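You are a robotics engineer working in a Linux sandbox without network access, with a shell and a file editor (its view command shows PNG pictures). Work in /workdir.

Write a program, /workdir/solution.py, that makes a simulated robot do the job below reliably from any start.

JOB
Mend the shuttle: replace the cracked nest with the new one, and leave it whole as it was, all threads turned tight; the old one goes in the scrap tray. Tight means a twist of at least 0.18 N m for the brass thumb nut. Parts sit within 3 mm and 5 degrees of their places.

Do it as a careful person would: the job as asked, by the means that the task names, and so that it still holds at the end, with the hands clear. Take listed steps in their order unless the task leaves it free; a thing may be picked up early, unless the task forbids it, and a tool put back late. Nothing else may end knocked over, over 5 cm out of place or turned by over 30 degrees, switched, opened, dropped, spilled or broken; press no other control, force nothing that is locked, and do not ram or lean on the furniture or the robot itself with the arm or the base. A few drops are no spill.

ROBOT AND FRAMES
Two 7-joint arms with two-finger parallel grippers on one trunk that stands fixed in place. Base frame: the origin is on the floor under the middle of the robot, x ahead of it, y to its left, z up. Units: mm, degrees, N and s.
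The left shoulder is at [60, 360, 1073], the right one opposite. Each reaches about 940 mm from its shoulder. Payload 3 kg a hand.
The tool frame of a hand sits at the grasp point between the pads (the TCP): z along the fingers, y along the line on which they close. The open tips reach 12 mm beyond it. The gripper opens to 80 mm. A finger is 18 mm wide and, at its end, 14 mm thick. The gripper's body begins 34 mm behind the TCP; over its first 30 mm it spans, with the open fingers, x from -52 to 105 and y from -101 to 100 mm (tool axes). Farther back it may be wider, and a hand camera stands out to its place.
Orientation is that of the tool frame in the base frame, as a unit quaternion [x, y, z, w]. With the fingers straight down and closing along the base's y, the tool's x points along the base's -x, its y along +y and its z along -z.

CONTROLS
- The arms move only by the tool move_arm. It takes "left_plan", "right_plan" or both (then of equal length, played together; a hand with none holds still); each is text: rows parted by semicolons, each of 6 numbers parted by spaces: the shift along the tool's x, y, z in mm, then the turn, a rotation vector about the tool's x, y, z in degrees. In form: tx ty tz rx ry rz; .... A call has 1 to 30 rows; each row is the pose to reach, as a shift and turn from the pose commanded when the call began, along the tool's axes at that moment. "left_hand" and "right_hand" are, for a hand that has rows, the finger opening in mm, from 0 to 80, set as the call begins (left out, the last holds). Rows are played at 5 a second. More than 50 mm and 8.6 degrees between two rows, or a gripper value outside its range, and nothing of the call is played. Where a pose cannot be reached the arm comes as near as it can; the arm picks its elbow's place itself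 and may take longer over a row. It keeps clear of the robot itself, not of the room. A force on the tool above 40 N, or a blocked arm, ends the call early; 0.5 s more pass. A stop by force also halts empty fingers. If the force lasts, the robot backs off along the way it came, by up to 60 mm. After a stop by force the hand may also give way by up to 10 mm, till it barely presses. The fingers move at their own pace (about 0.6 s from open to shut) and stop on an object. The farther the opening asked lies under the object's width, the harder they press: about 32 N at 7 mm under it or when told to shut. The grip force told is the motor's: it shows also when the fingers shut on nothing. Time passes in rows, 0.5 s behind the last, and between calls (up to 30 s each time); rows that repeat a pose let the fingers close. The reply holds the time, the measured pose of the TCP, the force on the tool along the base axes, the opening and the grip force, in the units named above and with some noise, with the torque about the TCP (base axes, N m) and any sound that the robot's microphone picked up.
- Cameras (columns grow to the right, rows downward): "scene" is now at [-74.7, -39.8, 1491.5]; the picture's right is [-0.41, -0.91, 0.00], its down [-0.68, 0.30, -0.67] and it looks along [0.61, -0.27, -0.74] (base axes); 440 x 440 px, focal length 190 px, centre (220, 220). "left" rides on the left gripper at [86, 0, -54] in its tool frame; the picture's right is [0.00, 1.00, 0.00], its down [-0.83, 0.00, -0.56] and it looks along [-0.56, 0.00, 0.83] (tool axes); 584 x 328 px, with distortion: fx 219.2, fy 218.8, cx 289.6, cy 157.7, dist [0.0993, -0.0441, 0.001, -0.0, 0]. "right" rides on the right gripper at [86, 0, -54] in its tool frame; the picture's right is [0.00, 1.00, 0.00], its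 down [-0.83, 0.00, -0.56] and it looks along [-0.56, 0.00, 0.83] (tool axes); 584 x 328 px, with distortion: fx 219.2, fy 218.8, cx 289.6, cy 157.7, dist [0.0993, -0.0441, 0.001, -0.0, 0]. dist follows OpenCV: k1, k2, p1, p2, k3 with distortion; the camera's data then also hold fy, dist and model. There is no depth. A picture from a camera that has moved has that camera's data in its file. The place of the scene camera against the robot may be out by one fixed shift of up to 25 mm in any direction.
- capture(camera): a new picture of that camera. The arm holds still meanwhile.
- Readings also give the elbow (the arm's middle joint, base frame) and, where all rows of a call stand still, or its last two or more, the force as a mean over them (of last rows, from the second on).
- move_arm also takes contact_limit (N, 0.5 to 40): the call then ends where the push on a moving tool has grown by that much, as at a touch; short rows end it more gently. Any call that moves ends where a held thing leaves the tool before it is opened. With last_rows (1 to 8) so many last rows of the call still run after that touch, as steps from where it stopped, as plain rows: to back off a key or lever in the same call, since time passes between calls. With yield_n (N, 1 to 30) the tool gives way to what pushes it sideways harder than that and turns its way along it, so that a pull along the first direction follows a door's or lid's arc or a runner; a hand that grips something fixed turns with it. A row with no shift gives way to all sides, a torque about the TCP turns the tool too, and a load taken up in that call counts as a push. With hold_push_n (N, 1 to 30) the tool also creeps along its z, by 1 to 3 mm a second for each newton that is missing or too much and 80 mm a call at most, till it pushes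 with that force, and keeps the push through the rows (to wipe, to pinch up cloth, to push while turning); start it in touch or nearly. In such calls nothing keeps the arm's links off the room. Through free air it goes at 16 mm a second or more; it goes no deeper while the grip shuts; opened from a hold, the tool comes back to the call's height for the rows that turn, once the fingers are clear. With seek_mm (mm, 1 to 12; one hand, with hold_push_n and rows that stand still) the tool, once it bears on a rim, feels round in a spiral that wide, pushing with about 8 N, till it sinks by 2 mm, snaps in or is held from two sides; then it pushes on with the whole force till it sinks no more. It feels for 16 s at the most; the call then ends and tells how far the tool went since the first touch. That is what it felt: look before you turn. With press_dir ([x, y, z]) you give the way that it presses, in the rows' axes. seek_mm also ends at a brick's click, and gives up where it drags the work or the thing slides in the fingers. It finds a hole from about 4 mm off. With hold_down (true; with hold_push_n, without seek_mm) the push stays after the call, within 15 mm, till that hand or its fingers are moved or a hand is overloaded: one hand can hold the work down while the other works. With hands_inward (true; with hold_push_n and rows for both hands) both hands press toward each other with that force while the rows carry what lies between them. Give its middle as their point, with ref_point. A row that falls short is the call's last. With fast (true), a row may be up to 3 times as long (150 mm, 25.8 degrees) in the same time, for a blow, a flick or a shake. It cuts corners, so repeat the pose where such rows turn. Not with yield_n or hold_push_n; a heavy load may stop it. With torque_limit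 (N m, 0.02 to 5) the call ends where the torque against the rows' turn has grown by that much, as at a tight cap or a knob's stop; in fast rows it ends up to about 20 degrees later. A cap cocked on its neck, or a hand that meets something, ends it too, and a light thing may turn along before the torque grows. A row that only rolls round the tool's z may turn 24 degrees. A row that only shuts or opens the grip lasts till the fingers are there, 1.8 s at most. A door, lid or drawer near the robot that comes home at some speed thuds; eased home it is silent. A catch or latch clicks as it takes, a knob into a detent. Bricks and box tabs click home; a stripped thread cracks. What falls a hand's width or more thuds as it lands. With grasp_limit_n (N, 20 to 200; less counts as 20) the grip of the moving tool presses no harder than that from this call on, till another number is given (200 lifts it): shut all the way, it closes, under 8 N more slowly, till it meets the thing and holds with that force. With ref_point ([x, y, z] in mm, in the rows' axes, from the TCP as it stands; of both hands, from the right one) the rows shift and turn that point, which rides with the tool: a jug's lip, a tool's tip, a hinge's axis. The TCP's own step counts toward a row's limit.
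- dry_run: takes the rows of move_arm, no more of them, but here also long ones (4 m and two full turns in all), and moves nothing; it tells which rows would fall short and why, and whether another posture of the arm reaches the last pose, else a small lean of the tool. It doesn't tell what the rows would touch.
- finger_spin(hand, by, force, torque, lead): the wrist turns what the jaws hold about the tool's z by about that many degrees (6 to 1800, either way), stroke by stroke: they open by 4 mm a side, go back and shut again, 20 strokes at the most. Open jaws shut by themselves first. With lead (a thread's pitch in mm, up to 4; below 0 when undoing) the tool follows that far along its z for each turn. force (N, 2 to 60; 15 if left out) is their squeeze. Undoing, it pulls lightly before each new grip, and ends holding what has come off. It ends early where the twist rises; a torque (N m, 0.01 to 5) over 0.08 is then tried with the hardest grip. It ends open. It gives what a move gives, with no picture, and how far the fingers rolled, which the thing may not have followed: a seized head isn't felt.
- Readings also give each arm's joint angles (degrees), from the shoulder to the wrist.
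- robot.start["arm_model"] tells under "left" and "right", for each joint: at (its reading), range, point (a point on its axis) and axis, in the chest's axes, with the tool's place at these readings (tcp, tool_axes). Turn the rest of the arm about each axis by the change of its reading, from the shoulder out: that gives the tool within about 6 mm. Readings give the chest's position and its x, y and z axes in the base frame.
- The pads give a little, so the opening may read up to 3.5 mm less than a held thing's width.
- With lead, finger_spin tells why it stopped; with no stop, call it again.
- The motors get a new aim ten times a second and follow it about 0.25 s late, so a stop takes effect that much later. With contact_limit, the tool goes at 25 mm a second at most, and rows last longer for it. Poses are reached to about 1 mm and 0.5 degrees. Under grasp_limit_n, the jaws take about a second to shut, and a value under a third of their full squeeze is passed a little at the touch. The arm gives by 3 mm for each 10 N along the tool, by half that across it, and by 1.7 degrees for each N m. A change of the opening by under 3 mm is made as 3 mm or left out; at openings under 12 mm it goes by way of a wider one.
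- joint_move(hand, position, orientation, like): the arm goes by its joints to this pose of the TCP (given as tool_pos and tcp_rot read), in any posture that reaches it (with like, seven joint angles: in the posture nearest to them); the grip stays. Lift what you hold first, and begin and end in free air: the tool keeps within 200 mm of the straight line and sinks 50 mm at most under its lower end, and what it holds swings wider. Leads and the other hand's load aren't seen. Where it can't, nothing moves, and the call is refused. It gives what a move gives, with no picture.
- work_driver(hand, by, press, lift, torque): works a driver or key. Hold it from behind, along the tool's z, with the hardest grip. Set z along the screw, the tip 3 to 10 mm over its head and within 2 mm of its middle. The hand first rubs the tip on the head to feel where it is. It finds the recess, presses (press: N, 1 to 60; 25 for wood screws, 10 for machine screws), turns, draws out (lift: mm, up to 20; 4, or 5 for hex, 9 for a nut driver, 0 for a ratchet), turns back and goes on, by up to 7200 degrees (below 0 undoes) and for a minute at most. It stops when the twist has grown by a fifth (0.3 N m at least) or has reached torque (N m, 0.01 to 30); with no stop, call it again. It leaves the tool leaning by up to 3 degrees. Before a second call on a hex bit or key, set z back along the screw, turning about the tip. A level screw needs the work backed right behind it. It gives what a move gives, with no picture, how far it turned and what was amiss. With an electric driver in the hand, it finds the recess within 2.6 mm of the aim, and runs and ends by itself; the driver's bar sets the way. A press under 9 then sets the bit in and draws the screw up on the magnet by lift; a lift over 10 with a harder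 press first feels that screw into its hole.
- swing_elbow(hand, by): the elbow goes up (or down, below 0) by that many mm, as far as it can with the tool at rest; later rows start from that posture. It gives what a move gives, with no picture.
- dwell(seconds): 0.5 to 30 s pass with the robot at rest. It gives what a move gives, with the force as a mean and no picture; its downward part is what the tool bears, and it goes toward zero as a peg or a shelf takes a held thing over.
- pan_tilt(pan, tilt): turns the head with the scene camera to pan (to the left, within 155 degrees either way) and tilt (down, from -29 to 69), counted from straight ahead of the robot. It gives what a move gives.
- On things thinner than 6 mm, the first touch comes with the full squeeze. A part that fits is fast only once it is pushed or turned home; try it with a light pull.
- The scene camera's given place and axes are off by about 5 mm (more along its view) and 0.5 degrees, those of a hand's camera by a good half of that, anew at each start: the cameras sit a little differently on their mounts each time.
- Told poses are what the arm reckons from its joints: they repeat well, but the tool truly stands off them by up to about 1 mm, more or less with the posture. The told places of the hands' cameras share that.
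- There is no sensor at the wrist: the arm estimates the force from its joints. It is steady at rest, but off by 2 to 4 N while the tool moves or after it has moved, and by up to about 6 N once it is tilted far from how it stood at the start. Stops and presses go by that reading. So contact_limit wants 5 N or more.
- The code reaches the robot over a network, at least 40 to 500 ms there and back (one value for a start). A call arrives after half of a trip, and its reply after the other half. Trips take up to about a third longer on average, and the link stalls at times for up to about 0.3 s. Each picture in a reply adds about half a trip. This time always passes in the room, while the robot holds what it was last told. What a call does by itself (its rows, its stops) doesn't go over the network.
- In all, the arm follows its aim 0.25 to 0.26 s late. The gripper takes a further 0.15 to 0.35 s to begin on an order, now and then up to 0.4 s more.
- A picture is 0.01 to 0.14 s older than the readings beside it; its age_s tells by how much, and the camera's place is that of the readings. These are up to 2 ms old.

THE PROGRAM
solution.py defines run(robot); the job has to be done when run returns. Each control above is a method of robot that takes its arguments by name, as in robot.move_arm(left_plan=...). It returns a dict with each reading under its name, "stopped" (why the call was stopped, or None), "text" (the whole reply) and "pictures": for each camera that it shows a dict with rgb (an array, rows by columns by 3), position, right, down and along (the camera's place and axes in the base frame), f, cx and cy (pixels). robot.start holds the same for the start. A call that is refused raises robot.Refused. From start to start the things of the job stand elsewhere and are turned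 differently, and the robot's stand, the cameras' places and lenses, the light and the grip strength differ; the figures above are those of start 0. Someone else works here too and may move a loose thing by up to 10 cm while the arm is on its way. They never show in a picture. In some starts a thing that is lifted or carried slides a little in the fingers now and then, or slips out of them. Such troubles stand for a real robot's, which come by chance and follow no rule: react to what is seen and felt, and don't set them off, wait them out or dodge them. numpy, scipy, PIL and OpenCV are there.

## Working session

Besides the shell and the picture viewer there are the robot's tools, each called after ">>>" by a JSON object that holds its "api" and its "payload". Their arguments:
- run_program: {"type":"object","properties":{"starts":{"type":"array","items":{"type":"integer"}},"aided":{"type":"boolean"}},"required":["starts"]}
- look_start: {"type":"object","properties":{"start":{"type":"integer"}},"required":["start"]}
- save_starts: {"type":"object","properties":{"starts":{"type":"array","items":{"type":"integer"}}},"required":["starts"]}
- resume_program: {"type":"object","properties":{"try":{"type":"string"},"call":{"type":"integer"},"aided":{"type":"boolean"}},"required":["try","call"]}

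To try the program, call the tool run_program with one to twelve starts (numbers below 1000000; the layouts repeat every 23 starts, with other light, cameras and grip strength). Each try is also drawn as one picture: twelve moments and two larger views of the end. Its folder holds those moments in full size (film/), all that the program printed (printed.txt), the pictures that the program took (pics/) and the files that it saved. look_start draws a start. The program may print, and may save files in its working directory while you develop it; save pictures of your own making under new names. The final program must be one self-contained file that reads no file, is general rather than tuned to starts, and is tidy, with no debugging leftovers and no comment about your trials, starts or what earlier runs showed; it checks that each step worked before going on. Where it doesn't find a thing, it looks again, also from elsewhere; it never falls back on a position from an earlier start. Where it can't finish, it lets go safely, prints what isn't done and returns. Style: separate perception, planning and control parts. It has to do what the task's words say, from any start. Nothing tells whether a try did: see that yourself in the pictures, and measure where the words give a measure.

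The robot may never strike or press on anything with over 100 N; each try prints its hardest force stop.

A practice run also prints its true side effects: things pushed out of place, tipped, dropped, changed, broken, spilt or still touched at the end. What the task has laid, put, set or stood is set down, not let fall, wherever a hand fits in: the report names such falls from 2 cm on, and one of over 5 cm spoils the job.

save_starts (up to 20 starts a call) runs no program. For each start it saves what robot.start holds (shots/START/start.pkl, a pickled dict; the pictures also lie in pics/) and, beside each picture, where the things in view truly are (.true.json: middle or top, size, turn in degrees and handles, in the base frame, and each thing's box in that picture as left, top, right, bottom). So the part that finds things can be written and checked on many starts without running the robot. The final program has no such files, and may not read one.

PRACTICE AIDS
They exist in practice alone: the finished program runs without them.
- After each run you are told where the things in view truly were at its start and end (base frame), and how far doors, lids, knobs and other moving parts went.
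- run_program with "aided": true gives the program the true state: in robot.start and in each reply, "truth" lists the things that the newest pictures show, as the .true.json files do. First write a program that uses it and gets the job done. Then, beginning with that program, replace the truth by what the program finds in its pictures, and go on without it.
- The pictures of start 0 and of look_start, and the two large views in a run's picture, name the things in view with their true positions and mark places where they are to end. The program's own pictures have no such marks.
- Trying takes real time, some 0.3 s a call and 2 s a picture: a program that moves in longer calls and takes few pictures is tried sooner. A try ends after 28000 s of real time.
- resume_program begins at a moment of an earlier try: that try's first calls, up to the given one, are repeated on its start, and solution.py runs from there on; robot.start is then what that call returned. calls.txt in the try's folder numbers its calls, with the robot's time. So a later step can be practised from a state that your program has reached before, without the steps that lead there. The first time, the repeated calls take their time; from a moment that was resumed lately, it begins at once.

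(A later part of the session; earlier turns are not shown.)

View /workdir/runs/058_start329/film.png

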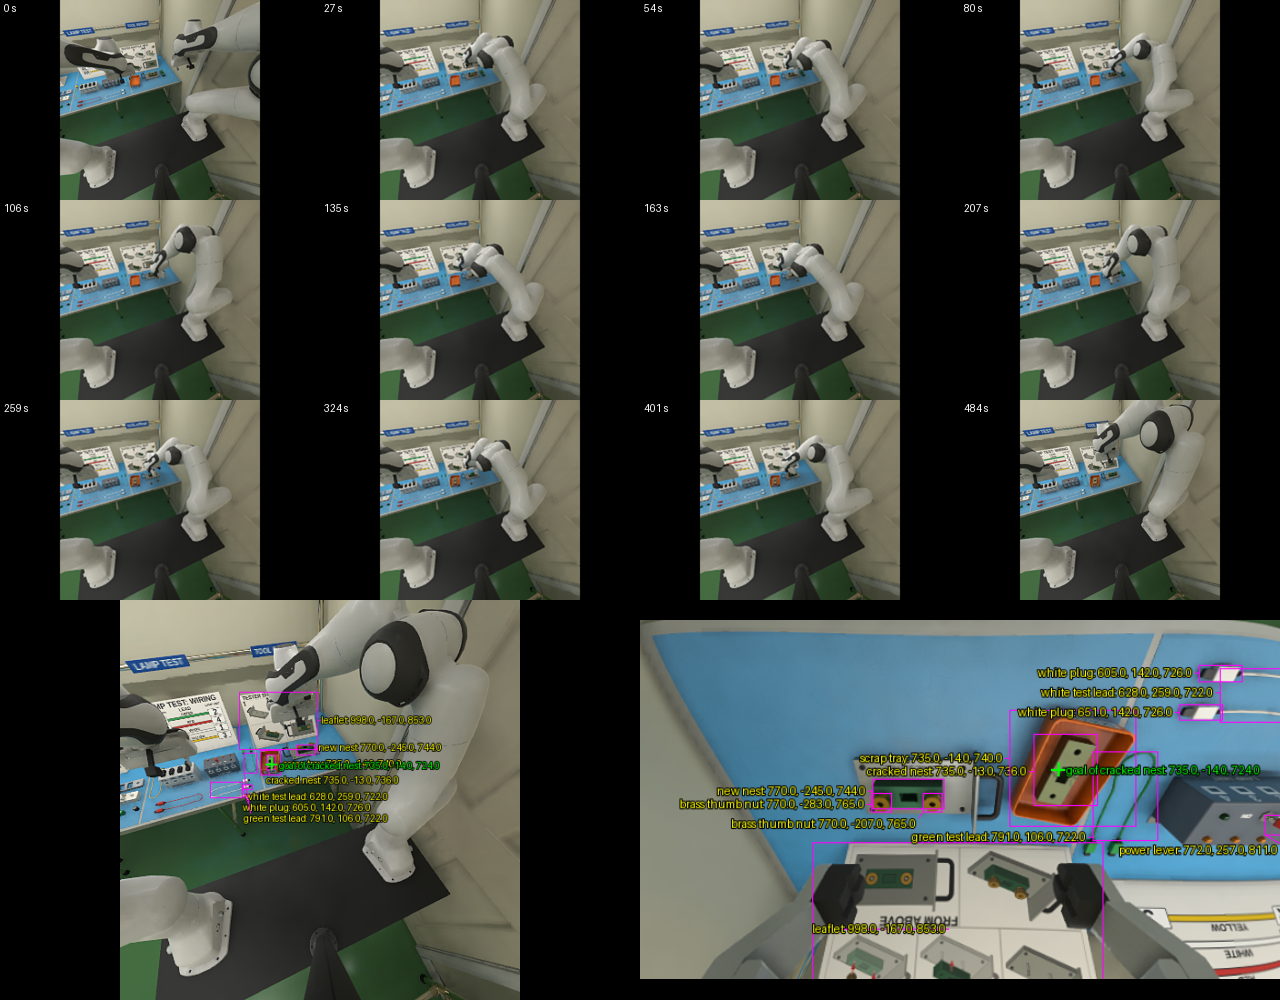

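```bash
cd /workdir; md5sum solution.py tmp/final_v2.py runs/058_start329/solution.py runs/054_start300/solution.py runs/056_start312/solution.py; grep -nE "open\(|pickle|truth|import os" solution.py; echo "--- per try"; for r in runs/054_* runs/056_* runs/058_*; do echo "$(basename $r) slips=$(grep -c slipped $r/printed.txt) other=$(grep Trouble $r/printed.txt | grep -vc slipped) $(tail -1 $r/printed.txt | cut -c1-30)"; done | awk '{print} $2!="slips=0"{n++} /mended/{ok++} END{print n" with slips; "ok" mended of "NR}' | grep -v "slips=0 other=0"
```

```text
fe2f2ee7f832b80f308cce44b032651c  solution.py
fe2f2ee7f832b80f308cce44b032651c  tmp/final_v2.py
fe2f2ee7f832b80f308cce44b032651c  runs/058_start329/solution.py
fe2f2ee7f832b80f308cce44b032651c  runs/054_start300/solution.py
fe2f2ee7f832b80f308cce44b032651c  runs/056_start312/solution.py
--- per try
054_start304 slips=1 other=0 The shuttle is mended.
054_start306 slips=2 other=6 Not done: the first nut is not
054_start307 slips=2 other=0 The shuttle is mended.
054_start308 slips=1 other=0 The shuttle is mended.
054_start309 slips=5 other=0 The shuttle is mended.
054_start310 slips=0 other=1 The shuttle is mended.
054_start311 slips=2 other=1 The shuttle is mended.
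056_start312 slips=4 other=0 The shuttle is mended.
056_start314 slips=3 other=0 The shuttle is mended.
056_start315 slips=1 other=0 The shuttle is mended.
056_start317 slips=0 other=1 The shuttle is mended.
056_start320 slips=1 other=0 The shuttle is mended.
056_start321 slips=2 other=0 The shuttle is mended.
11 with slips; 29 mended of 30
```

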